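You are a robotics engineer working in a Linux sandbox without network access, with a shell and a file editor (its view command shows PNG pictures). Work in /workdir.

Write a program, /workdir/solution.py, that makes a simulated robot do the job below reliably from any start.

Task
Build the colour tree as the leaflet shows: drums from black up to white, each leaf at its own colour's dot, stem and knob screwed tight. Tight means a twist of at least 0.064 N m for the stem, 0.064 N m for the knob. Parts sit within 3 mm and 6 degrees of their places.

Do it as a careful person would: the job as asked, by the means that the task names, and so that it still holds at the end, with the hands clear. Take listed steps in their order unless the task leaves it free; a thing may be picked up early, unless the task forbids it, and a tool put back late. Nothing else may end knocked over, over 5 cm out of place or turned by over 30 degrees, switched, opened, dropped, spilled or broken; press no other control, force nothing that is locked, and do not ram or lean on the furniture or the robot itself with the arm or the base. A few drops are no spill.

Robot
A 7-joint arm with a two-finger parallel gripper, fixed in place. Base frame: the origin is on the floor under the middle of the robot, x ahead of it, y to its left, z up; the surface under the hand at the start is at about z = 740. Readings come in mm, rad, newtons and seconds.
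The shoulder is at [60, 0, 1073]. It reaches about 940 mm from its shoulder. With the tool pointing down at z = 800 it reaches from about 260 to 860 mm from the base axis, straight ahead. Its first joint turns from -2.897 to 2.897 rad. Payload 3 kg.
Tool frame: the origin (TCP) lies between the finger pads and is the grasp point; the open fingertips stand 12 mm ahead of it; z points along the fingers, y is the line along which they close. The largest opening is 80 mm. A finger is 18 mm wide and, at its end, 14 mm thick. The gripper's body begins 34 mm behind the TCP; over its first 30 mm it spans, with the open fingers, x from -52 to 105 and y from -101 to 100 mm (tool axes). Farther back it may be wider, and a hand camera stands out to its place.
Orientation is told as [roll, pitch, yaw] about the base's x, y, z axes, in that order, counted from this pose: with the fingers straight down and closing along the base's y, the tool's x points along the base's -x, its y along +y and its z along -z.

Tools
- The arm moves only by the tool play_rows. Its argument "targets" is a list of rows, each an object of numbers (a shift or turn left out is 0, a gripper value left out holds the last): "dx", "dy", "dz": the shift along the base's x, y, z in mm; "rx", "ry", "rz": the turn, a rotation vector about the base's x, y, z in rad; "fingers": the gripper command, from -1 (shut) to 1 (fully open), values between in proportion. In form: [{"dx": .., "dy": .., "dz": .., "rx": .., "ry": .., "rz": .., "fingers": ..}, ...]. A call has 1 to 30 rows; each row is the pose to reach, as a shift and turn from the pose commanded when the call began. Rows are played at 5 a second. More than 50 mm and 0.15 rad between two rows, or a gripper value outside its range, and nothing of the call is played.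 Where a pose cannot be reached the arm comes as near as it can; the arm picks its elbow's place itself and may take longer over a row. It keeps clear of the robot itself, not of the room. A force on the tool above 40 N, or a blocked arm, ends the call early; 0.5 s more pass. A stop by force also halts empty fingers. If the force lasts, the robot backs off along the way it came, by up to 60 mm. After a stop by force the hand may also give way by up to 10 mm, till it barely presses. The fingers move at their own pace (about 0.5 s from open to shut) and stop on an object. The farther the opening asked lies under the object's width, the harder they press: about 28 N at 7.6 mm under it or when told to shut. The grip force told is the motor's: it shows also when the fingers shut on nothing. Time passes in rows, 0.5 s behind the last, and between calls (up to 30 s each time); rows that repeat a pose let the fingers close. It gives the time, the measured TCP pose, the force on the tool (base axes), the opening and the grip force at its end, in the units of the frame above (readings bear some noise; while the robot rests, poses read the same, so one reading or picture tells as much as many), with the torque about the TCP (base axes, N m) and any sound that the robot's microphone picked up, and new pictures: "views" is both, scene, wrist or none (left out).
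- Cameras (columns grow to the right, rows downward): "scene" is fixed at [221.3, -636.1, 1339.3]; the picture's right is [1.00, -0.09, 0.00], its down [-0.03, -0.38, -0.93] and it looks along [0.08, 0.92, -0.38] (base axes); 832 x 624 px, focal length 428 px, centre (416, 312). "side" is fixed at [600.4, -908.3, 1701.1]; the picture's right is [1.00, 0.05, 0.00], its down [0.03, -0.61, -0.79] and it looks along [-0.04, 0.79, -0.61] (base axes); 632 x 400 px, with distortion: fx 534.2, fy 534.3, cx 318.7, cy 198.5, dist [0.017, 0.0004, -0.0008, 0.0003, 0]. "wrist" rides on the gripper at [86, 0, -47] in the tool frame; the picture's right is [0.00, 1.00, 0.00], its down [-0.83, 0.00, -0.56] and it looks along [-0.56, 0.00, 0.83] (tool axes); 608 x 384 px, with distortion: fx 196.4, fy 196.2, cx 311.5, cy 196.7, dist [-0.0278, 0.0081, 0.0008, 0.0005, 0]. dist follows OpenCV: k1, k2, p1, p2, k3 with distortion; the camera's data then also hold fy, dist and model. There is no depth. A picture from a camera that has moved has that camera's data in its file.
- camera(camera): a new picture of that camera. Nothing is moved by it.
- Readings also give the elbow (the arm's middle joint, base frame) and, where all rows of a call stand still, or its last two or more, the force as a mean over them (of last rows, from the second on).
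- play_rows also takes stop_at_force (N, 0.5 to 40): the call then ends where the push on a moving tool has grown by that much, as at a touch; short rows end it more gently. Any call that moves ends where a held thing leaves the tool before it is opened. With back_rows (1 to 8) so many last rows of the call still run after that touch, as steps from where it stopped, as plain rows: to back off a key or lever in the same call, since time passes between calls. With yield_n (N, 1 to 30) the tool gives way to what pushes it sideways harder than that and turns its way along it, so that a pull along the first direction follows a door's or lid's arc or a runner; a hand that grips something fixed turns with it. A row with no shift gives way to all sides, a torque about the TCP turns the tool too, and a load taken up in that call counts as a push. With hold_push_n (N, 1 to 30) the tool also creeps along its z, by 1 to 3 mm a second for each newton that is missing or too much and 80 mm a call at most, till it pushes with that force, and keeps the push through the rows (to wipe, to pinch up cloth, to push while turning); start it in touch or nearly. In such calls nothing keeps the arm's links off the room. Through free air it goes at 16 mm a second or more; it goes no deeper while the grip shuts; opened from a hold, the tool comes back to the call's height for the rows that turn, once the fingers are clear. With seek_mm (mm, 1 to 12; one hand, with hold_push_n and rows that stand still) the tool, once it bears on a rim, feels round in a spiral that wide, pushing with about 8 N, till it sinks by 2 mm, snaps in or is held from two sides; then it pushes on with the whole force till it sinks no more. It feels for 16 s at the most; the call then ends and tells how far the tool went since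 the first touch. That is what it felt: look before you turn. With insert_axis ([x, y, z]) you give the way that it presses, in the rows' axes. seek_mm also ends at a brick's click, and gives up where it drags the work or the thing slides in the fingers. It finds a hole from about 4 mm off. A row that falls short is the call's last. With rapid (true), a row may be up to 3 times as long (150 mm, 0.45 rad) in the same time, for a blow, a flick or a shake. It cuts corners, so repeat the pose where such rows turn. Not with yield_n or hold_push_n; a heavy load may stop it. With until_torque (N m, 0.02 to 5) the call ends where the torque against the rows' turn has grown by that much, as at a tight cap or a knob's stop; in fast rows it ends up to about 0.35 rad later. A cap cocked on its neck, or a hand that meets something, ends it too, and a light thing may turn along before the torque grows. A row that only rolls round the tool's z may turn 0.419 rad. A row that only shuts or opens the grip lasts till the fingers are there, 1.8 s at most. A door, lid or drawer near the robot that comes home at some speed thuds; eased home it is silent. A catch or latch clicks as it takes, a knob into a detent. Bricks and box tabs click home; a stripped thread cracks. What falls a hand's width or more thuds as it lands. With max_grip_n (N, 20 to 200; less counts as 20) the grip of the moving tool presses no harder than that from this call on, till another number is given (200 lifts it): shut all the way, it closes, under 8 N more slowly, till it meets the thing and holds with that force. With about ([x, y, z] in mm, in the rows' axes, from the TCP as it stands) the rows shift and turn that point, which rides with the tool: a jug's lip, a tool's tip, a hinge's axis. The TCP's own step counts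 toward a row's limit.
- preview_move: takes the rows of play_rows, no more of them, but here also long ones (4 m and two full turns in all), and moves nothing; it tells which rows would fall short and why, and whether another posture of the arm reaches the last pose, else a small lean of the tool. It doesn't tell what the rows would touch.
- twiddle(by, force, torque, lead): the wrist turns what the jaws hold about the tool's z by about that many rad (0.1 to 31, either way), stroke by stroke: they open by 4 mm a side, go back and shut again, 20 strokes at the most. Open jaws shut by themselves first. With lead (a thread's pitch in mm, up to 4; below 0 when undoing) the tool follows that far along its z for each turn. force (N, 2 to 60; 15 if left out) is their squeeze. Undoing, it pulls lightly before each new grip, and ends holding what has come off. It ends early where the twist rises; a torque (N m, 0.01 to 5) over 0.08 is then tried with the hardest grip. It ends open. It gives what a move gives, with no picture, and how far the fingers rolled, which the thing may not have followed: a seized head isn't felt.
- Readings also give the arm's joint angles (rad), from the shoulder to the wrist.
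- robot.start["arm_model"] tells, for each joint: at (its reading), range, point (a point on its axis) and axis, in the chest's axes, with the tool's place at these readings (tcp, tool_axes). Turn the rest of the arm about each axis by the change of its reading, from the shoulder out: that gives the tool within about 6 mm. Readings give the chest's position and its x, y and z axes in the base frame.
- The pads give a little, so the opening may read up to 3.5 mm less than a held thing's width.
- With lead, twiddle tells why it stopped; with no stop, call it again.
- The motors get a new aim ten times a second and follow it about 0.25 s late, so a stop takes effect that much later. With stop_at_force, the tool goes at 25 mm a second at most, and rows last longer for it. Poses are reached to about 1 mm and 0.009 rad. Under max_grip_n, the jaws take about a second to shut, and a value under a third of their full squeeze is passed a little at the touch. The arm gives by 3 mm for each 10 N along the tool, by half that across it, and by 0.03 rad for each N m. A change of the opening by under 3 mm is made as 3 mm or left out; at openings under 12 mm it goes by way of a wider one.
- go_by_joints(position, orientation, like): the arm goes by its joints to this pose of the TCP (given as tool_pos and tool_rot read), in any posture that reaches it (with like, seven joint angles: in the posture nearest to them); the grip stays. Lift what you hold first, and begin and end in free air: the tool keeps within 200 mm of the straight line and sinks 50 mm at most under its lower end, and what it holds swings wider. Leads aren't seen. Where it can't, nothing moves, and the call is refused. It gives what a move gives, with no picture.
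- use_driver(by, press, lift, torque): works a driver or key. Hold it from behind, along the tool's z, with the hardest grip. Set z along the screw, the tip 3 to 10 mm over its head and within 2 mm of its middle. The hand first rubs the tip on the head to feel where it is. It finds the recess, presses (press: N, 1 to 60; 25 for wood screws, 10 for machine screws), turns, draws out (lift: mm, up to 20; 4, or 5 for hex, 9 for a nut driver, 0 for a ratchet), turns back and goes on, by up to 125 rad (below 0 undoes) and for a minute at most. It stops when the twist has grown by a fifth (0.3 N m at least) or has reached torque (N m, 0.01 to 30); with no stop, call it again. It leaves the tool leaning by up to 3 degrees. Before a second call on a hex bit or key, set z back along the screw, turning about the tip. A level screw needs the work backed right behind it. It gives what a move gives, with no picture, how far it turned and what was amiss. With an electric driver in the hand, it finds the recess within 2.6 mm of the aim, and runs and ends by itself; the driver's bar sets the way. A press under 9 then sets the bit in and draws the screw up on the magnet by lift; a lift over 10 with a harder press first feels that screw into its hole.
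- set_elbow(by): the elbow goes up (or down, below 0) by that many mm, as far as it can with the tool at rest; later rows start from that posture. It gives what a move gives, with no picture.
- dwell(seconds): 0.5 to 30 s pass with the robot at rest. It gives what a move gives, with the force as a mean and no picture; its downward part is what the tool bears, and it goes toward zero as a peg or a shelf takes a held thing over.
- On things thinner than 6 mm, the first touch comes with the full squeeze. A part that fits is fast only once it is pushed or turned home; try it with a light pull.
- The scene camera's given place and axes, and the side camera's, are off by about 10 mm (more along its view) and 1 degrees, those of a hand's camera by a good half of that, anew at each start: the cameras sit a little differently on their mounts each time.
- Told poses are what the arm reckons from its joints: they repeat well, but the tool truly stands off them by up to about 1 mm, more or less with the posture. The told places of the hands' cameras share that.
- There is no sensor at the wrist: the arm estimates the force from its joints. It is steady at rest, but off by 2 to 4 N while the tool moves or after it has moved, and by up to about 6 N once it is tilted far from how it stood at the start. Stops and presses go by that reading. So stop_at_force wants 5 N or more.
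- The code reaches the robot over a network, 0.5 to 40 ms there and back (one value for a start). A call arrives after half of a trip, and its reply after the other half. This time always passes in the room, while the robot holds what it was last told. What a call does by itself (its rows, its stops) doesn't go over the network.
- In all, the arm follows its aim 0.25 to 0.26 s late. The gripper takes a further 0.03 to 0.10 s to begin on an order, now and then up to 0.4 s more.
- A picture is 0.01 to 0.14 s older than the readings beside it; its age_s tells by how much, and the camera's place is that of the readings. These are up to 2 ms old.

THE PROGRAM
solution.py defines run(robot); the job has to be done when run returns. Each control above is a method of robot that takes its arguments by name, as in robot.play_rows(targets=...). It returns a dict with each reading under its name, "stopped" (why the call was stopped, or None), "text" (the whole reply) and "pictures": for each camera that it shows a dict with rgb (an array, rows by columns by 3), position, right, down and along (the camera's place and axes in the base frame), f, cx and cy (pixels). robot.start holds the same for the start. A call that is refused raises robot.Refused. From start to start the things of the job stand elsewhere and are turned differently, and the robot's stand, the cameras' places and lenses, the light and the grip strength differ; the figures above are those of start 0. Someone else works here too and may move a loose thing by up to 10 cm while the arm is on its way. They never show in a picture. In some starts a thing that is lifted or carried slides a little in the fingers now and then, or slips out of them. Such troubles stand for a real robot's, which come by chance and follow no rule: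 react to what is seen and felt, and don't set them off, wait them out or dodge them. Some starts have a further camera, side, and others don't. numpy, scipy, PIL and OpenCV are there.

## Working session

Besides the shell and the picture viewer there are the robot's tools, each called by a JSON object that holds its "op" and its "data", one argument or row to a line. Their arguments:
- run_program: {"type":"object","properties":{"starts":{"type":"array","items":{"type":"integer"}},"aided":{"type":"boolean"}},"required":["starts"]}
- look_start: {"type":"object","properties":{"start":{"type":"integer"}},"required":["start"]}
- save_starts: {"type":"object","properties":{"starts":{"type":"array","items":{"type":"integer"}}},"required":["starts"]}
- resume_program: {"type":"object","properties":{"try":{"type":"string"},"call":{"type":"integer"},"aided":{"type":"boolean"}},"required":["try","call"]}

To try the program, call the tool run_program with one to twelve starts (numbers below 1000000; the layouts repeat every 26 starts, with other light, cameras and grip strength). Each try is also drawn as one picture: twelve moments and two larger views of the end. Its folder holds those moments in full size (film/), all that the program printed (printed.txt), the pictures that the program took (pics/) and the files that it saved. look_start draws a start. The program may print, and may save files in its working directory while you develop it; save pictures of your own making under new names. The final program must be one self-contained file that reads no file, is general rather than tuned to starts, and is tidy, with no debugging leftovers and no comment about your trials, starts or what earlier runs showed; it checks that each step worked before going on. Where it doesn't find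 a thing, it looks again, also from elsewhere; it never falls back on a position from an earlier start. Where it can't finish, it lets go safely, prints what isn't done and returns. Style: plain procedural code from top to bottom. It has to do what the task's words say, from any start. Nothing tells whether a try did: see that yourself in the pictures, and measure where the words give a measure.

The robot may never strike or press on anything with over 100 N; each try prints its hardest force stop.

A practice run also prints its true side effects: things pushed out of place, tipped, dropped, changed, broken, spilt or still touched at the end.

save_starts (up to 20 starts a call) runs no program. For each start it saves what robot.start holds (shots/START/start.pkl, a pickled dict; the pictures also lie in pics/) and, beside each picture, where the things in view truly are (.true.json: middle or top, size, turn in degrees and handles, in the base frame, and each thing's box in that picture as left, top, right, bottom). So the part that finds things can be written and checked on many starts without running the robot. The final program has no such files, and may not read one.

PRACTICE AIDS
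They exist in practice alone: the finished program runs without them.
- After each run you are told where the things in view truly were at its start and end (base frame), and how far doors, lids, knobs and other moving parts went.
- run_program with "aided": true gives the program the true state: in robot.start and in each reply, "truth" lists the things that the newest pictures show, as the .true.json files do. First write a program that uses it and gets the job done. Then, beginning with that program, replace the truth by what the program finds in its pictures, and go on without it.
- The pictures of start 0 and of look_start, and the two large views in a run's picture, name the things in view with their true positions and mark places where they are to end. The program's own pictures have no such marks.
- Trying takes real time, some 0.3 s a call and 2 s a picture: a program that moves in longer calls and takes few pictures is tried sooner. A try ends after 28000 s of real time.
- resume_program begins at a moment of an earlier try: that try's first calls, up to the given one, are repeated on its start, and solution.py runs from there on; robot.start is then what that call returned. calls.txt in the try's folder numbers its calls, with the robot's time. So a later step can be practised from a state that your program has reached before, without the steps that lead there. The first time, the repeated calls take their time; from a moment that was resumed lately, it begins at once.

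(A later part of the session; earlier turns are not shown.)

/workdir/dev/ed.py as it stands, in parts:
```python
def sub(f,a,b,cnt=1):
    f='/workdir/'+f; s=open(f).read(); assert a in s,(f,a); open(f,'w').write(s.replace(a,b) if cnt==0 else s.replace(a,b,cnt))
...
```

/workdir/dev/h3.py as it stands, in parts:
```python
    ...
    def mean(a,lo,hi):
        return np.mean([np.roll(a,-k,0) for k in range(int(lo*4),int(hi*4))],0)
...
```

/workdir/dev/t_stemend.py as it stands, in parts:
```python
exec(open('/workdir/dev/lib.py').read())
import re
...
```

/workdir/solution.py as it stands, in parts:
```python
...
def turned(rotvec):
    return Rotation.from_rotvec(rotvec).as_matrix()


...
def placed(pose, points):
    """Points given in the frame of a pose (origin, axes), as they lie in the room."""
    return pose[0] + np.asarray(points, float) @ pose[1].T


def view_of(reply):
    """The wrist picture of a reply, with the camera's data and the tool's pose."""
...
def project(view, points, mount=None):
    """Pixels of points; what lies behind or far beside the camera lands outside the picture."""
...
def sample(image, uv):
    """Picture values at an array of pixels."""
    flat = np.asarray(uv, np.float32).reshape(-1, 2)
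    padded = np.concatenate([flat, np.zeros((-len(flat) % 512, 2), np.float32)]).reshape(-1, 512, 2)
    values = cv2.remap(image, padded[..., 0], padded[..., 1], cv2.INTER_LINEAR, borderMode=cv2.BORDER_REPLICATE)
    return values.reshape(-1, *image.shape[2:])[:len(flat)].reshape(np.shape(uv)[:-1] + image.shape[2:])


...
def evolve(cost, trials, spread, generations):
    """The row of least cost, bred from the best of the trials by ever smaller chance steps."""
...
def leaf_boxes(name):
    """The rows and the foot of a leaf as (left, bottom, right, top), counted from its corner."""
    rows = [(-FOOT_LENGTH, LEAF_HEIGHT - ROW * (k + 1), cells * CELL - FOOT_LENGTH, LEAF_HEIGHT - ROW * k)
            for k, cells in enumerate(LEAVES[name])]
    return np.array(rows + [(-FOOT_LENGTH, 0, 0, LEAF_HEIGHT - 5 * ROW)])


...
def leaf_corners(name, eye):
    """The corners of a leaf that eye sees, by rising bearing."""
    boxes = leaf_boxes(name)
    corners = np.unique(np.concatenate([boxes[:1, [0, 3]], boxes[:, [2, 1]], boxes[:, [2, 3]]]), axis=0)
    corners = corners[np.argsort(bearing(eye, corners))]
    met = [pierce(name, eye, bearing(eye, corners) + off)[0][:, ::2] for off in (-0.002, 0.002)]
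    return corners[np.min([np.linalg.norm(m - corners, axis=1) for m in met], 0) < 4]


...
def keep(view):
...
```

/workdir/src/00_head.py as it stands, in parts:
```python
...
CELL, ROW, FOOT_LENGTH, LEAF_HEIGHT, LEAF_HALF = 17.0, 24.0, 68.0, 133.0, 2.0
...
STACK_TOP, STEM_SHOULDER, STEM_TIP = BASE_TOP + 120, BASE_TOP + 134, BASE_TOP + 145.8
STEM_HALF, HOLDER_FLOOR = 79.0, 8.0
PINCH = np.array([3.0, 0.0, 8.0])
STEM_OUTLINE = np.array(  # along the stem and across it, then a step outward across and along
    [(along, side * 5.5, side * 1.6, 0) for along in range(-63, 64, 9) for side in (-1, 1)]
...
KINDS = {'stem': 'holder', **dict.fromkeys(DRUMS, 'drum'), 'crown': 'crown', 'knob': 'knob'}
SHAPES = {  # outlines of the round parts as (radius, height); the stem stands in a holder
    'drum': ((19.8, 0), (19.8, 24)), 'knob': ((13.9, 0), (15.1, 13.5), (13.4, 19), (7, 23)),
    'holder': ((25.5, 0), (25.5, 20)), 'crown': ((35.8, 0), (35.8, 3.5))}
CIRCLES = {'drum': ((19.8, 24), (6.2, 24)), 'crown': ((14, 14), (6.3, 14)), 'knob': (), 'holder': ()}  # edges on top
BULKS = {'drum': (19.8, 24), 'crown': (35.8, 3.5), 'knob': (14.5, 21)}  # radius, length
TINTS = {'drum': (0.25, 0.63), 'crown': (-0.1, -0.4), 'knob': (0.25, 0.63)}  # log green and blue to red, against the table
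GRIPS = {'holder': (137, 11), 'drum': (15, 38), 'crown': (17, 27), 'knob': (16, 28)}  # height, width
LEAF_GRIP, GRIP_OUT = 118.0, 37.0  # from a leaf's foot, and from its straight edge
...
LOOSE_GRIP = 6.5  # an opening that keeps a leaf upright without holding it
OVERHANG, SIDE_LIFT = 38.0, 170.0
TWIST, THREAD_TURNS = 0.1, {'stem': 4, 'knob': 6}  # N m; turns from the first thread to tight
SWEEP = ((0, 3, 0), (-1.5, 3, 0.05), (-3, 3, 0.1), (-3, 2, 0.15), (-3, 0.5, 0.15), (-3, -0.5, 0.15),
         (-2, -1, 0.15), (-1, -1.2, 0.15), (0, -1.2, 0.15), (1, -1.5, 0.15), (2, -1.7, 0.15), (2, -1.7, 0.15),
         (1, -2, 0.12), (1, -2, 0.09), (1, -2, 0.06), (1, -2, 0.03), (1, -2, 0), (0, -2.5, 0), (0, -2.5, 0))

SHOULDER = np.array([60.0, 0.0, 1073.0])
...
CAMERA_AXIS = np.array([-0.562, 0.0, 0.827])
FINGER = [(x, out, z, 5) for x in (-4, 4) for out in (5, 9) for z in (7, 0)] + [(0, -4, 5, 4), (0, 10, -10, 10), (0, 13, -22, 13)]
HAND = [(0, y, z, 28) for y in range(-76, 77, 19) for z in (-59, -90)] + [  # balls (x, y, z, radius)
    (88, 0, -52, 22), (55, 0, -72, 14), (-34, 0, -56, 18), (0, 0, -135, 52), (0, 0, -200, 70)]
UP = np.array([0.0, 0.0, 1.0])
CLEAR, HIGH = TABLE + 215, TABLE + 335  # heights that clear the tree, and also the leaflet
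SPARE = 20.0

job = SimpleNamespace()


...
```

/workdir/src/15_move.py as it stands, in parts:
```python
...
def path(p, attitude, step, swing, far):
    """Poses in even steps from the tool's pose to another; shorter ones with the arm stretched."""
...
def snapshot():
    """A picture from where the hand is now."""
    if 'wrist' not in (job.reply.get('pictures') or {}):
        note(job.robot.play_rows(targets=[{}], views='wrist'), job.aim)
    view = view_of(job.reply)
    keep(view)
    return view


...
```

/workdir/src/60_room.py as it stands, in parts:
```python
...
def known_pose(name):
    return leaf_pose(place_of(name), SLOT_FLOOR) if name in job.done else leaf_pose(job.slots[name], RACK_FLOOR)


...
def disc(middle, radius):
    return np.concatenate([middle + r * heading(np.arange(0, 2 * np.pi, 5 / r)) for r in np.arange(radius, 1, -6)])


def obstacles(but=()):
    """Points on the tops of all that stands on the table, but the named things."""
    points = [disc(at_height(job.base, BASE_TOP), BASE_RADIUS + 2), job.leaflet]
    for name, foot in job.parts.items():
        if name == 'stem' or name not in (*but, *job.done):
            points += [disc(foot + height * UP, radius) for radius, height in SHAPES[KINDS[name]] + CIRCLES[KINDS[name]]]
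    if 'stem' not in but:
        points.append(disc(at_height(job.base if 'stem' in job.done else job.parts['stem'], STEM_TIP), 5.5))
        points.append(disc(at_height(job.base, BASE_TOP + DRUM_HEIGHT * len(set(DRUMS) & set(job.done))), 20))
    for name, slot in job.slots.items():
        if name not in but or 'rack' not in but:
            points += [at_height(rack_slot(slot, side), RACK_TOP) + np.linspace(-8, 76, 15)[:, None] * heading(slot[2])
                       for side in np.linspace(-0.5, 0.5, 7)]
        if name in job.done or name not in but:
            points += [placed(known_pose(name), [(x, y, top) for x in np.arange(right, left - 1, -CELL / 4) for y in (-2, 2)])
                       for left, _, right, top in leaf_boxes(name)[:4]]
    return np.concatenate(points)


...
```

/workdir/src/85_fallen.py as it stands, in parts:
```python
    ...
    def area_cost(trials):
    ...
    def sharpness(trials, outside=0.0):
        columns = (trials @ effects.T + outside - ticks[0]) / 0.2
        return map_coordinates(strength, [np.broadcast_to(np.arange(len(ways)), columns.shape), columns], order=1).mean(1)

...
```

```bash
cd /workdir; cat src/85_fallen.py
```

```text
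# ---------------------------------------------------------------- picking up a fallen leaf
# A grip is the tool's pose in the leaf's frame, with the width that the fingers shut on.

def on_leaf(name, points):
    x, z = points[..., 0], points[..., 2]
    return sum((x >= left) & (x < right) & (z >= bottom) & (z < top) for left, bottom, right, top in leaf_boxes(name)) > 0


def leaf_points(name, step):
    """Points spread evenly over a leaf's middle plane."""
    x, z = np.meshgrid(np.arange(step / 2 - FOOT_LENGTH, CELL, step), np.arange(step / 2, LEAF_HEIGHT, step))
    points = np.stack([x, 0 * x, z], -1)
    return points[on_leaf(name, points)]


def leaf_rim(name):
    """Points along a leaf's outline, and the outward way at each."""
    points, ways = [], []
    for left, bottom, right, top in leaf_boxes(name):
        for x in np.arange(left + CELL / 6, right, CELL / 3):
            points, ways = points + [(x, 0, bottom), (x, 0, top)], ways + [(0, 0, -1), (0, 0, 1)]
        for z in np.arange(bottom + 3, top, 6):
            points, ways = points + [(left, 0, z), (right, 0, z)], ways + [(-1, 0, 0), (1, 0, 0)]
    points, ways = np.array(points), np.array(ways, float)
    outer = ~on_leaf(name, points + ways)
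    return points[outer], ways[outer]


def leaf_evidence(view, name):
    """For each pixel 1 where it has the leaf's colour, 0 where something may hide the leaf, else -1."""
    hue, saturation = hue_and_saturation(view.rgb)
    own = likeness(name, hue, saturation, 0.19).astype(np.float32)
    other = np.max([likeness(key, hue, saturation) for key in LEAVES if key != name], 0)
    seen = in_sight(view, camera_pose(view)[0] + 300 * pixel_rays(view)[1])
    seen = cv2.erode(seen.astype(np.uint8), np.ones((3, 3)), borderValue=0)
    return blurred(seen * np.minimum(2 * own - 1 + 0.8 * other * (1 - own), 1), 0.8)


def leaf_coloured_places(views, name):
    """The places that most views show in a leaf's colour, the likeliest first."""
    grid = level_grid(at_height(job.base, TABLE), 560, 7.0)
    grid = grid + np.arange(2, 170, 14)[:, None, None, None] * UP
    volume = np.array([blurred(layer, 2) for layer in colour_volume(views, grid, [name])[0]])
    plan = volume.max(0)
    peaks = (plan == cv2.dilate(plan, np.ones((21, 21)))) & (plan > 0.5 * plan.max())
    places = np.take_along_axis(grid, volume.argmax(0)[None, ..., None], 0)[0]
    return places[peaks][np.argsort(-plan[peaks])[:3]]


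def fit_loose_leaf(views, name, middle):
    """The pose near middle in which a leaf best fits its colour in the views, and how clearly its outline shows."""
    evidence = [leaf_evidence(view, name) for view in views]
    layered = [np.dstack([image, np.log(view.rgb + 12)]) for view, image in zip(views, evidence)]
    inner, (rim, ways) = leaf_points(name, 12.0), leaf_rim(name)
    centre = inner.mean(0)

    def area_cost(trials):
        axes = turned(trials[:, 3:])
        spots = trials[:, None, :3] + (inner - centre) @ np.swapaxes(axes, 1, 2)
        total = 0.3 * np.maximum(TABLE - spots[..., 2].min(1), 0)
        for view, image in zip(views, evidence):
            ray = (view.place - trials[:, :3]) / np.linalg.norm(view.place - middle)
            size = np.abs(np.sum(ray * axes[:, :, 1], 1)) / np.linalg.norm(ray, axis=1) ** 3 + 0.06
            total = total - size * sample(image, project(view, spots)).mean(1)
        return total

    def rim_cost(trials, sharpness=3.0):
        axes = turned(trials[:, 3:])
        total = 0
        for view, image in zip(views, layered):
            rays = (view.place - trials[:, None, :3]) @ axes + centre - rim
            edge = rim - centre - np.sign(rays[..., 1] * np.sum(rays * ways, 2))[..., None] * [0, LEAF_HALF, 0]
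            inside, outside = (sample(image, project(view, trials[:, None, :3] + (edge + out * ways) @ np.swapaxes(axes, 1, 2)))
                               for out in (-1.4, 1.7))
            step = np.linalg.norm((inside - outside)[..., 1:], axis=2)
            total = total + ((outside - inside)[..., 0] - sharpness * step / (step + 0.25)).mean(1) / len(views)
        return total

    spread = np.array([8, 8, 8, 0.2, 0.2, 0.2])
    trials = np.c_[middle + np.random.default_rng(1).normal(size=(5000, 3)) * 14, Rotation.random(5000, 1).as_rotvec()]
    first = evolve(area_cost, trials, spread, 10)
    flips = [np.r_[first[:3], turn_between(np.eye(3), turned(first[3:]) @ turned([0, angle, 0]) * [side, side, 1])]
             for angle in np.arange(4) * np.pi / 2 for side in (-1, 1)]
    fits = np.array([evolve(area_cost, np.tile(flip, (30, 1)), 0.7 * spread, 14) for flip in flips])
    fits = np.array([evolve(rim_cost, np.tile(fit, (30, 1)), 0.2 * spread, 18) for fit in fits[np.argsort(area_cost(fits))[:2]]])
    trace('fit', -rim_cost(fits), -area_cost(fits))
    best = fits[np.argmin(rim_cost(fits) + area_cost(fits) / len(views))]
    return (best[:3] - turned(best[3:]) @ centre, turned(best[3:])), -rim_cost(best[None], 0)[0]


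def edge_grip(name, row, slant, depth=0.0, way=1):
    """A grip on both ends of a row. At no slant the fingers point at the leaf's face; they reach through it and depth more."""
    left, bottom, right, top = leaf_boxes(name)[row]
    along, closing = np.array([0, np.cos(slant), -np.sin(slant)]), np.array([way, 0.0, 0.0])
    short = max(0, 9 * abs(along[1]) + 9 * abs(along[2]) - LEAF_HALF - depth)
    pad = np.array([(left + right) / 2, -short * np.sign(along[1]), (bottom + top) / 2])
    return pad - 3 * along, np.array([np.cross(closing, along), closing, along]).T, right - left


def all_grips(name):
    """The grips on a leaf's edges and faces that the leaf itself leaves room for, with their holds from 0 to 1."""
    boxes, points = leaf_boxes(name), leaf_points(name, 1.7)
    grips = [edge_grip(name, row, slant, depth, way) for row in range(6) if boxes[row, 2] <= 0
             for slant in np.arange(24) * np.pi / 12 for depth in (0, 3, 8) for way in (-1, 1)]
    rim = {(x, 0, z) for left, bottom, right, top in boxes for x in np.arange(left, right + 1, CELL) for z in (bottom, top)}
    grips += [(np.array(p) - back * axes[:, 2], axes, 2 * LEAF_HALF) for p in rim for back in (4, -4)
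              for axes in (turned([0, angle, 0]) * [way, way, 1] for angle in np.arange(16) * np.pi / 8 for way in (-1, 1))]
    usable = []
    for p, axes, width in grips:
        x, y, z = ((points - p) @ axes).T
        past = (np.abs(x) < 11) & (z < 14) & (np.abs(y) > width / 2)
        padded = (np.abs(x) < 9) & (z < 12) & (z > -6) & (np.abs(y) > width / 2 - 2.1)
        if not past.any() and z[(x > -55) & (x < 110)].min() > -27 and padded.sum() >= (40 if width < 5 else 3):
            usable.append((p, axes, width, min(1, padded.sum() / (90 if width < 5 else 20))))
    return usable


def opening_for(width):
    return min(80, width + 12)


def fingertip_height(places, tools, opening):
    return places[:, 2] + 12 * tools[:, 2, 2] - 9 * np.abs(tools[:, 2, 0]) - (opening / 2 + 12) * np.abs(tools[:, 2, 1])


def ease(room, places, tools, opening):
    """For each pose, how many mm the hand has to spare, up to 8; what the hand or the arm lacks counts against it."""
    fingers, body = np.min([clearances(room, places - back * tools[:, :, 2], tools, opening) for back in (0, 15)], 0)
    tips = fingertip_height(places, tools, opening) - TABLE
    gaps = np.array([fingers + 2, tips + 6, body, spare_room(places, tools) / 2])
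    return np.clip(gaps.min(0), 0, 8) + 2 * np.minimum(gaps, 0).sum(0)


def best_grip(name, pose, blocked):
    """The grip on a loose leaf that has the most room and hold, or None."""
    room, weight, best = room_without([name]), leaf_points(name, 8.5).mean(0), (-np.inf, None)
    grips = [grip for grip in all_grips(name) if (pose[1] @ grip[1])[2, 2] < -0.6]
    for width in {grip[2] for grip in grips}:
        alike = [grip for grip in grips if grip[2] == width]
        p, axes, _, hold = map(np.array, zip(*alike))
        places, tools = placed(pose, p), pose[1] @ axes
        gaps = ease(room, places, tools, opening_for(width))
        merit = gaps + 5 * hold - 6 * tools[:, 2, 2] - 0.04 * np.linalg.norm(p - weight, axis=1)
        merit -= 8 * sum(np.linalg.norm(places - other, axis=1) < 12 for other in blocked)
        merit[gaps < -12] = -np.inf
        best = max(best, (merit.max(), alike[merit.argmax()]), key=lambda option: option[0])
    trace('grip', best[0], best[1] and (best[1][0], attitude_of(pose[1] @ best[1][1]), best[1][2:]))
    return best[1]


def way_out(name, pose):
    """The level shift that draws a loose leaf out from under the steps of the standing ones."""
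    points, rises = placed(pose, leaf_points(name, 4.25)), np.arange(6, LEAF_HEIGHT, 12)[:, None, None] * UP

    def ways_of_those_above(shift):
        ways = []
        for other in job.slots.keys() - {name}:
            corner, axes = known_pose(other)
            local = (points + shift - corner) @ axes
            if on_leaf(other, local[(np.abs(local[:, 1]) < 4) & ~on_leaf(other, local)] + rises).any():
                ways.append(axes[:, 0])
        return ways

    way = sum(ways_of_those_above(0), np.zeros(3))
    shifts = np.arange(0, 100, 10)[:, None] * way / max(np.linalg.norm(way), 1e-6)
    return next((shift for shift in shifts if not ways_of_those_above(0.9 * shift)), shifts[-1])


def take_loose_leaf(name, pose, grip):
    """Grips a loose leaf and lifts it; job.held is then its pose in the tool's frame."""
    p, tool, width = placed(pose, grip[0]), pose[1] @ grip[1], grip[2]
    attitude = attitude_of(tool)
    before = p - 15 * tool[:, 2]
    stopped = travel(drawn_in(at_height(before, max(CLEAR, p[2] + 50)), attitude), attitude, opening=opening_for(width))
    stopped = stopped or move(before + 25 * UP, attitude, step=20) or move(before, attitude, step=5, stop_at_force=8)
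    stopped = stopped or move(p - 4 * tool[:, 2], attitude, step=3, stop_at_force=6)
    if not stopped and move(p + 2 * tool[:, 2], attitude, step=1, rest=1, stop_at_force=5):
        move(job.tcp - 0.4 * tool[:, 2], attitude)
    trace('reached', job.tcp - p, job.reply['ft_force'])
    if np.linalg.norm(job.tcp - p) < 4:
        set_fingers(0)
        job.held = (pose[0] - job.tcp) @ job.tool, job.tool.T @ pose[1]
        trace('gripped', job.opening, width)
        trace('way out', way_out(name, pose))
        if holding(width):
            move(job.tcp + way_out(name, pose) + 2 * UP, step=5, stop_at_force=10)
        if holding(width) and lift_leaf(width):
            return True
    let_go(opening_for(width))
    return False


def flat_axes(toward, face):
    """The axes of a leaf that lies with its top toward that angle, on one face (1) or the other (-1)."""
    return np.array([np.cross(face * UP, heading(toward)), face * UP, heading(toward)]).T


def resting_places(name, over_edge):
    """Places for a flat leaf's middle with the bare table that it leaves round it, for each way its top may point."""
    grid = level_grid(at_height(job.base, TABLE), 700, 5.0)
    taken = blurred(covered(job.views, grid), 1) > 0.42
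    edge, angle = table_edge()
    if over_edge:
        taken &= (grid - edge) @ heading(angle) > 15
        sides = np.r_[-560:-200:10, 210:570:10][:, None] * heading(angle + np.pi / 2)
        spots, ways = edge + sides + (LEAF_HEIGHT / 2 - OVERHANG) * heading(angle), [angle + np.pi]
        spots = spots[np.linalg.norm((spots - 300 * heading(angle))[:, :2], axis=1) > 380]
    else:
        spots, ways = grid[::4, ::4].reshape(-1, 3), np.arange(12) * np.pi / 6
        spots = spots[np.abs(np.linalg.norm((spots - SHOULDER)[:, :2], axis=1) - 560) < 180]
    bare = sample(distance_transform_edt(~taken).astype(np.float32) * 5, (spots - grid[0, 0])[:, :2] / 5)
    bare = np.minimum(bare, room_without([name]).query(spots + 4 * UP)[0])
    best = np.flatnonzero(bare > min(115, bare.max() - 10))
    return spots[best[::1 + len(best) // 40]], ways


def lay_leaf_down(name):
    """Lays the held leaf on bare table and gives its pose there.

    If the grip lets it be laid flat, its top is left out over the table's edge.
    Otherwise it is stood aslant and left to fall flat.
    """
    width, points = job.opening, leaf_points(name, 4.25)
    over_edge = abs(job.held[1][2, 1]) > 0.72
    room, (spots, ways), options = room_without([name]), resting_places(name, over_edge), []
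    for flat in (flat_axes(way, face) for way in ways for face in (-1, 1)):
        corners = spots + LEAF_HALF * UP - flat @ [-FOOT_LENGTH / 2, 0, LEAF_HEIGHT / 2]
        pointing = flat @ job.held[1][2]
        hinge = flat @ points[np.argmax(points @ job.held[1][2])]
        for steepest in (0.8,) if over_edge else (0.8, 0.35):
            slant = max(0, np.arctan2(np.hypot(*pointing[:2]), -pointing[2]) - steepest)
            turn = turned(slant * heading(np.arctan2(pointing[0], -pointing[1])))
            tools = np.tile(turn @ flat @ job.held[1].T, (len(spots), 1, 1))
            places = corners + hinge - turn @ hinge - tools @ job.held[0]
            places[:, 2] += np.maximum(TABLE - fingertip_height(places, tools, width), 0)
            merit = ease(room, places, tools, opening_for(width)) - 3 * slant - 100 * (slant > 1.3)
            merit += 0.03 * np.minimum(spare_reach(places, attitude_of(tools)), 150)
            if over_edge:
                side = np.tile(flat @ FACE_GRIP, (len(spots), 1, 1))
                merit += np.minimum(spare_room(corners + flat @ [0, 0, LEAF_GRIP] + SIDE_LIFT * UP, side) - 15, 0)
            k = merit.argmax()
            options.append((merit[k], (places[k], tools[k]), (corners[k], flat)))
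    merit, (p, tool), pose = max(options, key=lambda option: option[0])
    trace('lay', merit, over_edge, p, attitude_of(tool))
    if not travel(p + 35 * UP, attitude_of(tool)) and not move(p + 6 * UP, step=5, stop_at_force=8):
        move(p - 4 * UP, step=1, stop_at_force=5)
    let_go(min(80, width + 30))
    return pose


def sight_flat_leaf(name, pose):
    """A flat leaf's pose from a close look at its outline, or None if it doesn't lie near that pose."""
    rim, ways = leaf_rim(name)
    points, ways = placed(pose, rim), ways @ pose[1].T
    middle = points.mean(0)
    view = look_at(middle, 200, (azimuth(middle), 0.25, 0), clear=CLEAR, opening=80)
    points[:, 2] = np.where(dot(view.place - points, ways) > 0, TABLE, TABLE + 2 * LEAF_HALF)
    ticks = np.arange(-20, 20, 0.2)
    strength = edge_strength(view, points, ways, ticks)
    effects = np.c_[ways[:, :2], np.cross(points - middle, ways)[:, 2]]

    def sharpness(trials, outside=0.0):
        columns = (trials @ effects.T + outside - ticks[0]) / 0.2
        return map_coordinates(strength, [np.broadcast_to(np.arange(len(ways)), columns.shape), columns], order=1).mean(1)

    spread = np.array([4, 4, 0.04])
    fit = evolve(lambda trials: -sharpness(trials), np.random.default_rng(1).normal(size=(3000, 3)) * spread, 0.2 * spread, 18)
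    score = sharpness(fit[None])[0] - sharpness(fit[None], 4.0)[0]
    turn = turned(fit[2] * UP)
    pose = middle + at_height(fit, 0) + turn @ (pose[0] - middle), turn @ pose[1]
    trace('flat', placed(pose, [8.5 * max(LEAVES[name] + (4,)) - 68, 0, 66.5]), fit, score)
    return pose if score > 0.2 else None


def overhangs(pose):
    """Whether a flat leaf's top stands out over the table's edge so that the fingers can take it."""
    edge, angle = table_edge()
    top = placed(pose, [GRIP_OUT - FOOT_LENGTH, 0, LEAF_HEIGHT])
    square = pose[1][:, 2] @ heading(angle) < -0.98 and abs(pose[1][2, 1]) > 0.9999
    return square and (edge - top) @ heading(angle) > OVERHANG - 8


def swing_down(top, p, tool):
    """Poses from fingers down at top to a pose with the hand level, turning it about the forearm."""
    t = np.linspace(0, 1, 24)[:, None]
    down = tool_axes([azimuth(top) - wrist_angles(p[None], tool[None])[2][0], 0, 0])
    return list(zip(top + t * (p - top), turned(t * turn_between(down, tool)) @ down))


def take_from_side(pose):
    """Takes an overhanging leaf by its faces, and turns it upright."""
    p, tool = placed(pose, [GRIP_OUT - FOOT_LENGTH, 0, LEAF_GRIP]), pose[1] @ FACE_GRIP
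    outside = p - 45 * tool[:, 2]
    swing = swing_down(at_height(p + 60 * tool[:, 2], HIGH), p + 20 * tool[:, 2] + SIDE_LIFT * UP, tool)
    if travel(swing[0][0], attitude_of(swing[0][1]), opening=30) or play(swing):
        return False
    attitude = attitude_of(tool)
    stopped = move(outside + 70 * UP, attitude) or move(outside, attitude, step=20, rest=1)
    if not stopped and not move(p + 0.5 * UP, attitude, step=5, rest=2, stop_at_force=8):
        set_fingers(0)
        job.held = ((pose[0] - job.tcp) @ job.tool * [1, 0, 1], FACE_GRIP)
        trace('side', job.tcp - p, job.opening, job.reply['joint angles'])
    if holding(2 * LEAF_HALF):
        move(job.aim[0] + 20 * UP, attitude, step=8)
    elif not stopped:
        move(outside, attitude, opening=30, step=10)
        move(outside + 70 * UP, attitude)
    move(swing[-1][0], attitude, step=25)
    play(swing[::-1])
    return holding(2 * LEAF_HALF)


def another_leaf_at(name, pose):
    """Whether most of a leaf at that pose would lie within another one that stands where it should."""
    points = placed(pose, leaf_points(name, 8.5))
    for other in job.slots.keys() - {name}:
        corner, axes = known_pose(other)
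        local = (points - corner) @ axes
        if np.mean(on_leaf(other, local) & (np.abs(local[:, 1]) < 5)) > 0.5:
            return True
    return False


def find_loose_leaf(name, places):
    """Looks at each place from all round; gives the pose in which the leaf shows most clearly, or None."""
    best = (0.1, None)
    for middle in places:
        pose, clearness = fit_loose_leaf(look_all_round(middle), name, middle)
        trace('loose', name, placed(pose, [8.5 * max(LEAVES[name] + (4,)) - 68, 0, 66.5]), 'tilt', np.degrees(np.arccos(pose[1][2, 2])), 'yaw', np.degrees(standing(pose)[2]), clearness)
        if not another_leaf_at(name, pose):
            best = max(best, (clearness, pose), key=lambda option: option[0])
        if best[0] > 0.25:
            break
    pose, points = best[1], leaf_points(name, 8.5)
    if pose and np.abs(placed(pose, points)[:, 2] - TABLE - LEAF_HALF).max() < 7:
        axes = flat_axes(np.arctan2(pose[1][1, 2], pose[1][0, 2]), np.sign(pose[1][2, 1]))
        corner = at_height(placed(pose, points.mean(0)), TABLE + LEAF_HALF) - axes @ points.mean(0)
        return sight_flat_leaf(name, (corner, axes)) or pose
    return pose


def recover_leaf(name):
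    """Finds a leaf that is not in its slot of the rack, and gets it into the usual grip.

    A fallen leaf is taken however it can be, laid with its top over the table's edge, and taken anew.
    """
    places, blocked, pose = leaf_coloured_places(job.views, name), [], None
    for _ in range(10):
        pose = pose or find_loose_leaf(name, places)
        if pose is None:
            take_stock(but=name)
            pose = find_loose_leaf(name, leaf_coloured_places(job.views, name))
        if pose is None:
            raise Stuck(f'the {name} leaf was not found')
        places = [placed(pose, leaf_points(name, 8.5).mean(0))]
        if pose[1][2, 2] > 0.996 and min(abs(pose[0][2] - floor) for floor in (RACK_FLOOR, SLOT_FLOOR)) < 4:
            floor = SLOT_FLOOR if apart(pose[0], job.base) < BASE_RADIUS else RACK_FLOOR
            leaf = sight_leaf(name, standing(pose), floor)
            if leaf is not None and grip_standing_leaf(leaf, floor) and lift_leaf():
                return
        if overhangs(pose) and not blocked:
            if take_from_side(pose):
                return
            blocked, pose = [pose[0]], None
            continue
        grip = best_grip(name, pose, blocked)
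        if grip is None:
            raise Stuck(f'the {name} leaf lies where the hand cannot get at it')
        if take_loose_leaf(name, pose, grip):
            pose = lay_leaf_down(name)
            places, blocked = [placed(pose, leaf_points(name, 8.5).mean(0))], []
            pose = sight_flat_leaf(name, pose)
        else:
            blocked, pose = blocked + [placed(pose, grip[0])], None
    raise Stuck(f'the {name} leaf could not be picked up')
```

```bash
cd /workdir; cp -r src dev/src_bak9; cat dev/ed.py; python3 - <<'EOF'
import sys
sys.path.insert(0,'/workdir/dev')
from ed import *
sub('src/00_head.py', """STEM_HALF, HOLDER_FLOOR = 79.0, 8.0
PINCH = np.array([3.0, 0.0, 8.0])
""", """STEM_HALF, HOLDER_FLOOR = 79.0, 8.0  # half the stem's length; how high its foot stands in the holder
PINCH = np.array([3.0, 0.0, 8.0])  # where the pads pinch a thin rod, in the tool's frame
""")
sub('src/00_head.py', """TINTS = {'drum': (0.25, 0.63), 'crown': (-0.1, -0.4), 'knob': (0.25, 0.63)}  # log green and blue to red, against the table
""", """TINTS = {  # logs of green and blue to red, against the table's
    'drum': (0.25, 0.63), 'crown': (-0.1, -0.4), 'knob': (0.25, 0.63)}
""")
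sub('src/00_head.py', """SWEEP = ((0, 3, 0), (-1.5, 3, 0.05), (-3, 3, 0.1), (-3, 2, 0.15), (-3, 0.5, 0.15), (-3, -0.5, 0.15),
         (-2, -1, 0.15), (-1, -1.2, 0.15), (0, -1.2, 0.15), (1, -1.5, 0.15), (2, -1.7, 0.15), (2, -1.7, 0.15),
         (1, -2, 0.12), (1, -2, 0.09), (1, -2, 0.06), (1, -2, 0.03), (1, -2, 0), (0, -2.5, 0), (0, -2.5, 0))
""", """SWEEP = (  # a part's way over a rim that it bears on, as (sideways, up, tilt)
    (0, 3, 0), (-1.5, 3, 0.05), (-3, 3, 0.1), (-3, 2, 0.15), (-3, 0.5, 0.15), (-3, -0.5, 0.15),
    (-2, -1, 0.15), (-1, -1.2, 0.15), (0, -1.2, 0.15), (1, -1.5, 0.15), (2, -1.7, 0.15), (2, -1.7, 0.15),
    (1, -2, 0.12), (1, -2, 0.09), (1, -2, 0.06), (1, -2, 0.03), (1, -2, 0), (0, -2.5, 0), (0, -2.5, 0))
""")
sub('src/00_head.py', """FINGER = [(x, out, z, 5) for x in (-4, 4) for out in (5, 9) for z in (7, 0)] + [(0, -4, 5, 4), (0, 10, -10, 10), (0, 13, -22, 13)]
""", """FINGER = [(x, out, z, 5) for x in (-4, 4) for out in (5, 9) for z in (7, 0)] + [  # balls (x, out, z, radius)
    (0, -4, 5, 4), (0, 10, -10, 10), (0, 13, -22, 13)]
""")
sub('src/00_head.py', """OVERHANG, SIDE_LIFT = 38.0, 170.0
""", """OVERHANG, SIDE_LIFT = 38.0, 170.0  # a flat leaf's top beyond the table's edge, and its lift from there
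""")
sub('src/00_head.py', """SPARE = 20.0

job = SimpleNamespace()
""", """SPARE = 20.0  # of the arm's reach, which is kept in hand

job = SimpleNamespace()  # what is known of the robot and the table
""")
sub('src/60_room.py', """            points += [disc(foot + height * UP, radius) for radius, height in SHAPES[KINDS[name]] + CIRCLES[KINDS[name]]]
""", """            rings = SHAPES[KINDS[name]] + CIRCLES[KINDS[name]]
            points += [disc(foot + height * UP, radius) for radius, height in rings]
""")
sub('src/60_room.py', """            points += [placed(known_pose(name), [(x, y, top) for x in np.arange(right, left - 1, -CELL / 4) for y in (-2, 2)])
                       for left, _, right, top in leaf_boxes(name)[:4]]
""", """            tops = [(x, y, top) for left, _, right, top in leaf_boxes(name)[:4]
                    for x in np.arange(right, left - 1, -CELL / 4) for y in (-2, 2)]
            points.append(placed(known_pose(name), tops))
""")
sub('src/85_fallen.py', """    return sum((x >= left) & (x < right) & (z >= bottom) & (z < top) for left, bottom, right, top in leaf_boxes(name)) > 0
""", """    boxes = leaf_boxes(name)
    return sum((x >= left) & (x < right) & (z >= bottom) & (z < top) for left, bottom, right, top in boxes) > 0
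""")
sub('src/85_fallen.py', """            inside, outside = (sample(image, project(view, trials[:, None, :3] + (edge + out * ways) @ np.swapaxes(axes, 1, 2)))
                               for out in (-1.4, 1.7))
""", """            lines = [trials[:, None, :3] + (edge + out * ways) @ np.swapaxes(axes, 1, 2) for out in (-1.4, 1.7)]
            inside, outside = (sample(image, project(view, line)) for line in lines)
""")
sub('src/85_fallen.py', """    fits = np.array([evolve(rim_cost, np.tile(fit, (30, 1)), 0.2 * spread, 18) for fit in fits[np.argsort(area_cost(fits))[:2]]])
""", """    fits = fits[np.argsort(area_cost(fits))[:2]]
    fits = np.array([evolve(rim_cost, np.tile(fit, (30, 1)), 0.2 * spread, 18) for fit in fits])
""")
sub('src/85_fallen.py', '''    """A grip on both ends of a row. At no slant the fingers point at the leaf's face; they reach through it and depth more."""
''', '''    """A grip on both ends of a row. At no slant the fingers point at the leaf's face, and reach depth beyond it."""
''')
sub('src/85_fallen.py', """    rim = {(x, 0, z) for left, bottom, right, top in boxes for x in np.arange(left, right + 1, CELL) for z in (bottom, top)}
    grips += [(np.array(p) - back * axes[:, 2], axes, 2 * LEAF_HALF) for p in rim for back in (4, -4)
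              for axes in (turned([0, angle, 0]) * [way, way, 1] for angle in np.arange(16) * np.pi / 8 for way in (-1, 1))]
""", """    rim = {(x, 0, z) for left, bottom, right, top in boxes
           for x in np.arange(left, right + 1, CELL) for z in (bottom, top)}
    tools = [turned([0, angle, 0]) * [way, way, 1] for angle in np.arange(16) * np.pi / 8 for way in (-1, 1)]
    grips += [(np.array(p) - back * axes[:, 2], axes, 2 * LEAF_HALF) for p in rim for back in (4, -4) for axes in tools]
""")
sub('src/85_fallen.py', """        return map_coordinates(strength, [np.broadcast_to(np.arange(len(ways)), columns.shape), columns], order=1).mean(1)
""", """        rows = np.broadcast_to(np.arange(len(ways)), columns.shape)
        return map_coordinates(strength, [rows, columns], order=1).mean(1)
""")
sub('src/85_fallen.py', """    fit = evolve(lambda trials: -sharpness(trials), np.random.default_rng(1).normal(size=(3000, 3)) * spread, 0.2 * spread, 18)
""", """    guesses = np.random.default_rng(1).normal(size=(3000, 3)) * spread
    fit = evolve(lambda trials: -sharpness(trials), guesses, 0.2 * spread, 18)
""")
sub('src/15_move.py', """    view = view_of(job.reply)
    keep(view)
    return view
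""", """    keep(view_of(job.reply))
    return view_of(job.reply)
""")
EOF
cat > mkclean.py <<'EOF'
"""Builds the clean solution.py from src, and checks names."""
import ast, builtins, glob, re, symtable, sys
text = ''.join(open(f).read() for f in sorted(glob.glob('/workdir/src/[0-9]*.py')))
lines = [l for l in text.split('\n') if not re.match(r"\s*(trace\(|keep\(|brief\(|import traceback)", l)]
text = '\n'.join(lines).rstrip('\n') + '\n'
tree = ast.parse(text)
top = symtable.symtable(text, 'solution.py', 'exec')
defined = {s.get_name() for s in top.get_symbols() if s.is_assigned() or s.is_imported() or s.is_namespace()}
loads = {n.id for n in ast.walk(tree) if isinstance(n, ast.Name) and isinstance(n.ctx, ast.Load)}
print('unused globals:', sorted(defined - loads))
def walk(t):
    for s in t.get_symbols():
        if s.is_global() and s.is_referenced() and s.get_name() not in defined and not hasattr(builtins, s.get_name()):
            print('UNDEFINED', t.get_name(), s.get_name())
    for c in t.get_children(): walk(c)
walk(top)
for f in ast.walk(tree):
    if isinstance(f, ast.FunctionDef):
        ld = {n.id for n in ast.walk(f) if isinstance(n, ast.Name) and isinstance(n.ctx, ast.Load)}
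        st = {n.id for n in ast.walk(f) if isinstance(n, ast.Name) and isinstance(n.ctx, ast.Store)} | {a.arg for a in f.args.args}
        if st - ld - {'_'}: print('unused in', f.name, st - ld - {'_'})
attrs = [(n.attr, type(n.ctx).__name__) for n in ast.walk(tree) if isinstance(n, ast.Attribute) and isinstance(n.value, ast.Name) and n.value.id == 'job']
print('job stored only:', {a for a, c in attrs if c == 'Store'} - {a for a, c in attrs if c == 'Load'}, 'loaded only:', {a for a, c in attrs if c == 'Load'} - {a for a, c in attrs if c == 'Store'})
print('long:', [i + 1 for i, l in enumerate(text.split('\n')) if len(l) > 120])
print('blank runs:', len(re.findall(r'\n{4,}', text)), 'trailing:', len(re.findall(r' \n', text)), 'lines', text.count('\n'))
open(sys.argv[1] if len(sys.argv) > 1 else '/workdir/solution.py', 'w').write(text)
EOF
python3 mkclean.py; python3 -m py_compile solution.py; grep -n -i "open(\|pickle\|truth\|trial run\|start [0-9]\|debug\|print(" solution.py; tail -30 solution.py
```

```text
def sub(f,a,b,cnt=1):
    f='/workdir/'+f; s=open(f).read(); assert a in s,(f,a); open(f,'w').write(s.replace(a,b) if cnt==0 else s.replace(a,b,cnt))
def redef(f,name,text):
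    """replace top-level function name by text ('' deletes)"""
    import re
    f='/workdir/'+f; s=open(f).read(); m=re.search(r'^def %s\(.*?(?=^\S|\Z)'%name,s,re.S|re.M); assert m,(f,name)
    open(f,'w').write(s[:m.start()]+(text.strip('\n')+'\n\n\n' if text else '')+s[m.end():])
unused globals: ['run']
unused in fit_stem {'name'}
unused in fit_knob {'name'}
job stored only: set() loaded only: set()
long: []
blank runs: 0 trailing: 0 lines 2196
2173:        print(f'Could not put the part back: {trouble}.')
2193:        print(f'Stopped: {trouble}.')
2196:    print('Not done: ' + ', '.join(left) if left else 'The colour tree is built.')

def withdraw():
    """Puts down whatever is still held, and takes the hand clear of the table."""
    try:
        put_back()
    except Exception as trouble:
        print(f'Could not put the part back: {trouble}.')
        move(at_height(job.tcp, TABLE + 15), step=4, stop_at_force=6)
        let_go(min(80, job.opening + 12))
    move(at_height(job.tcp, max(HIGH, job.tcp[2])), far=True)


def run(robot):
    job.robot, job.mount, job.part = robot, np.zeros(7), None
    job.parts, job.lights, job.slots, job.home, job.done = {}, {}, {}, {}, []
    note(robot.start)
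    try:
        take_stock(find_base())
        job.first_views = job.views
        for name in ('stem', *DRUMS):
            install(name)
        plant_leaves()
        install('crown')
        install('knob')
        missing_leaves()
    except Exception as trouble:
        print(f'Stopped: {trouble}.')
    withdraw()
    left = [name for name in ('stem', *DRUMS, *LEAVES, 'crown', 'knob') if name not in job.done]
    print('Not done: ' + ', '.join(left) if left else 'The colour tree is built.')
```

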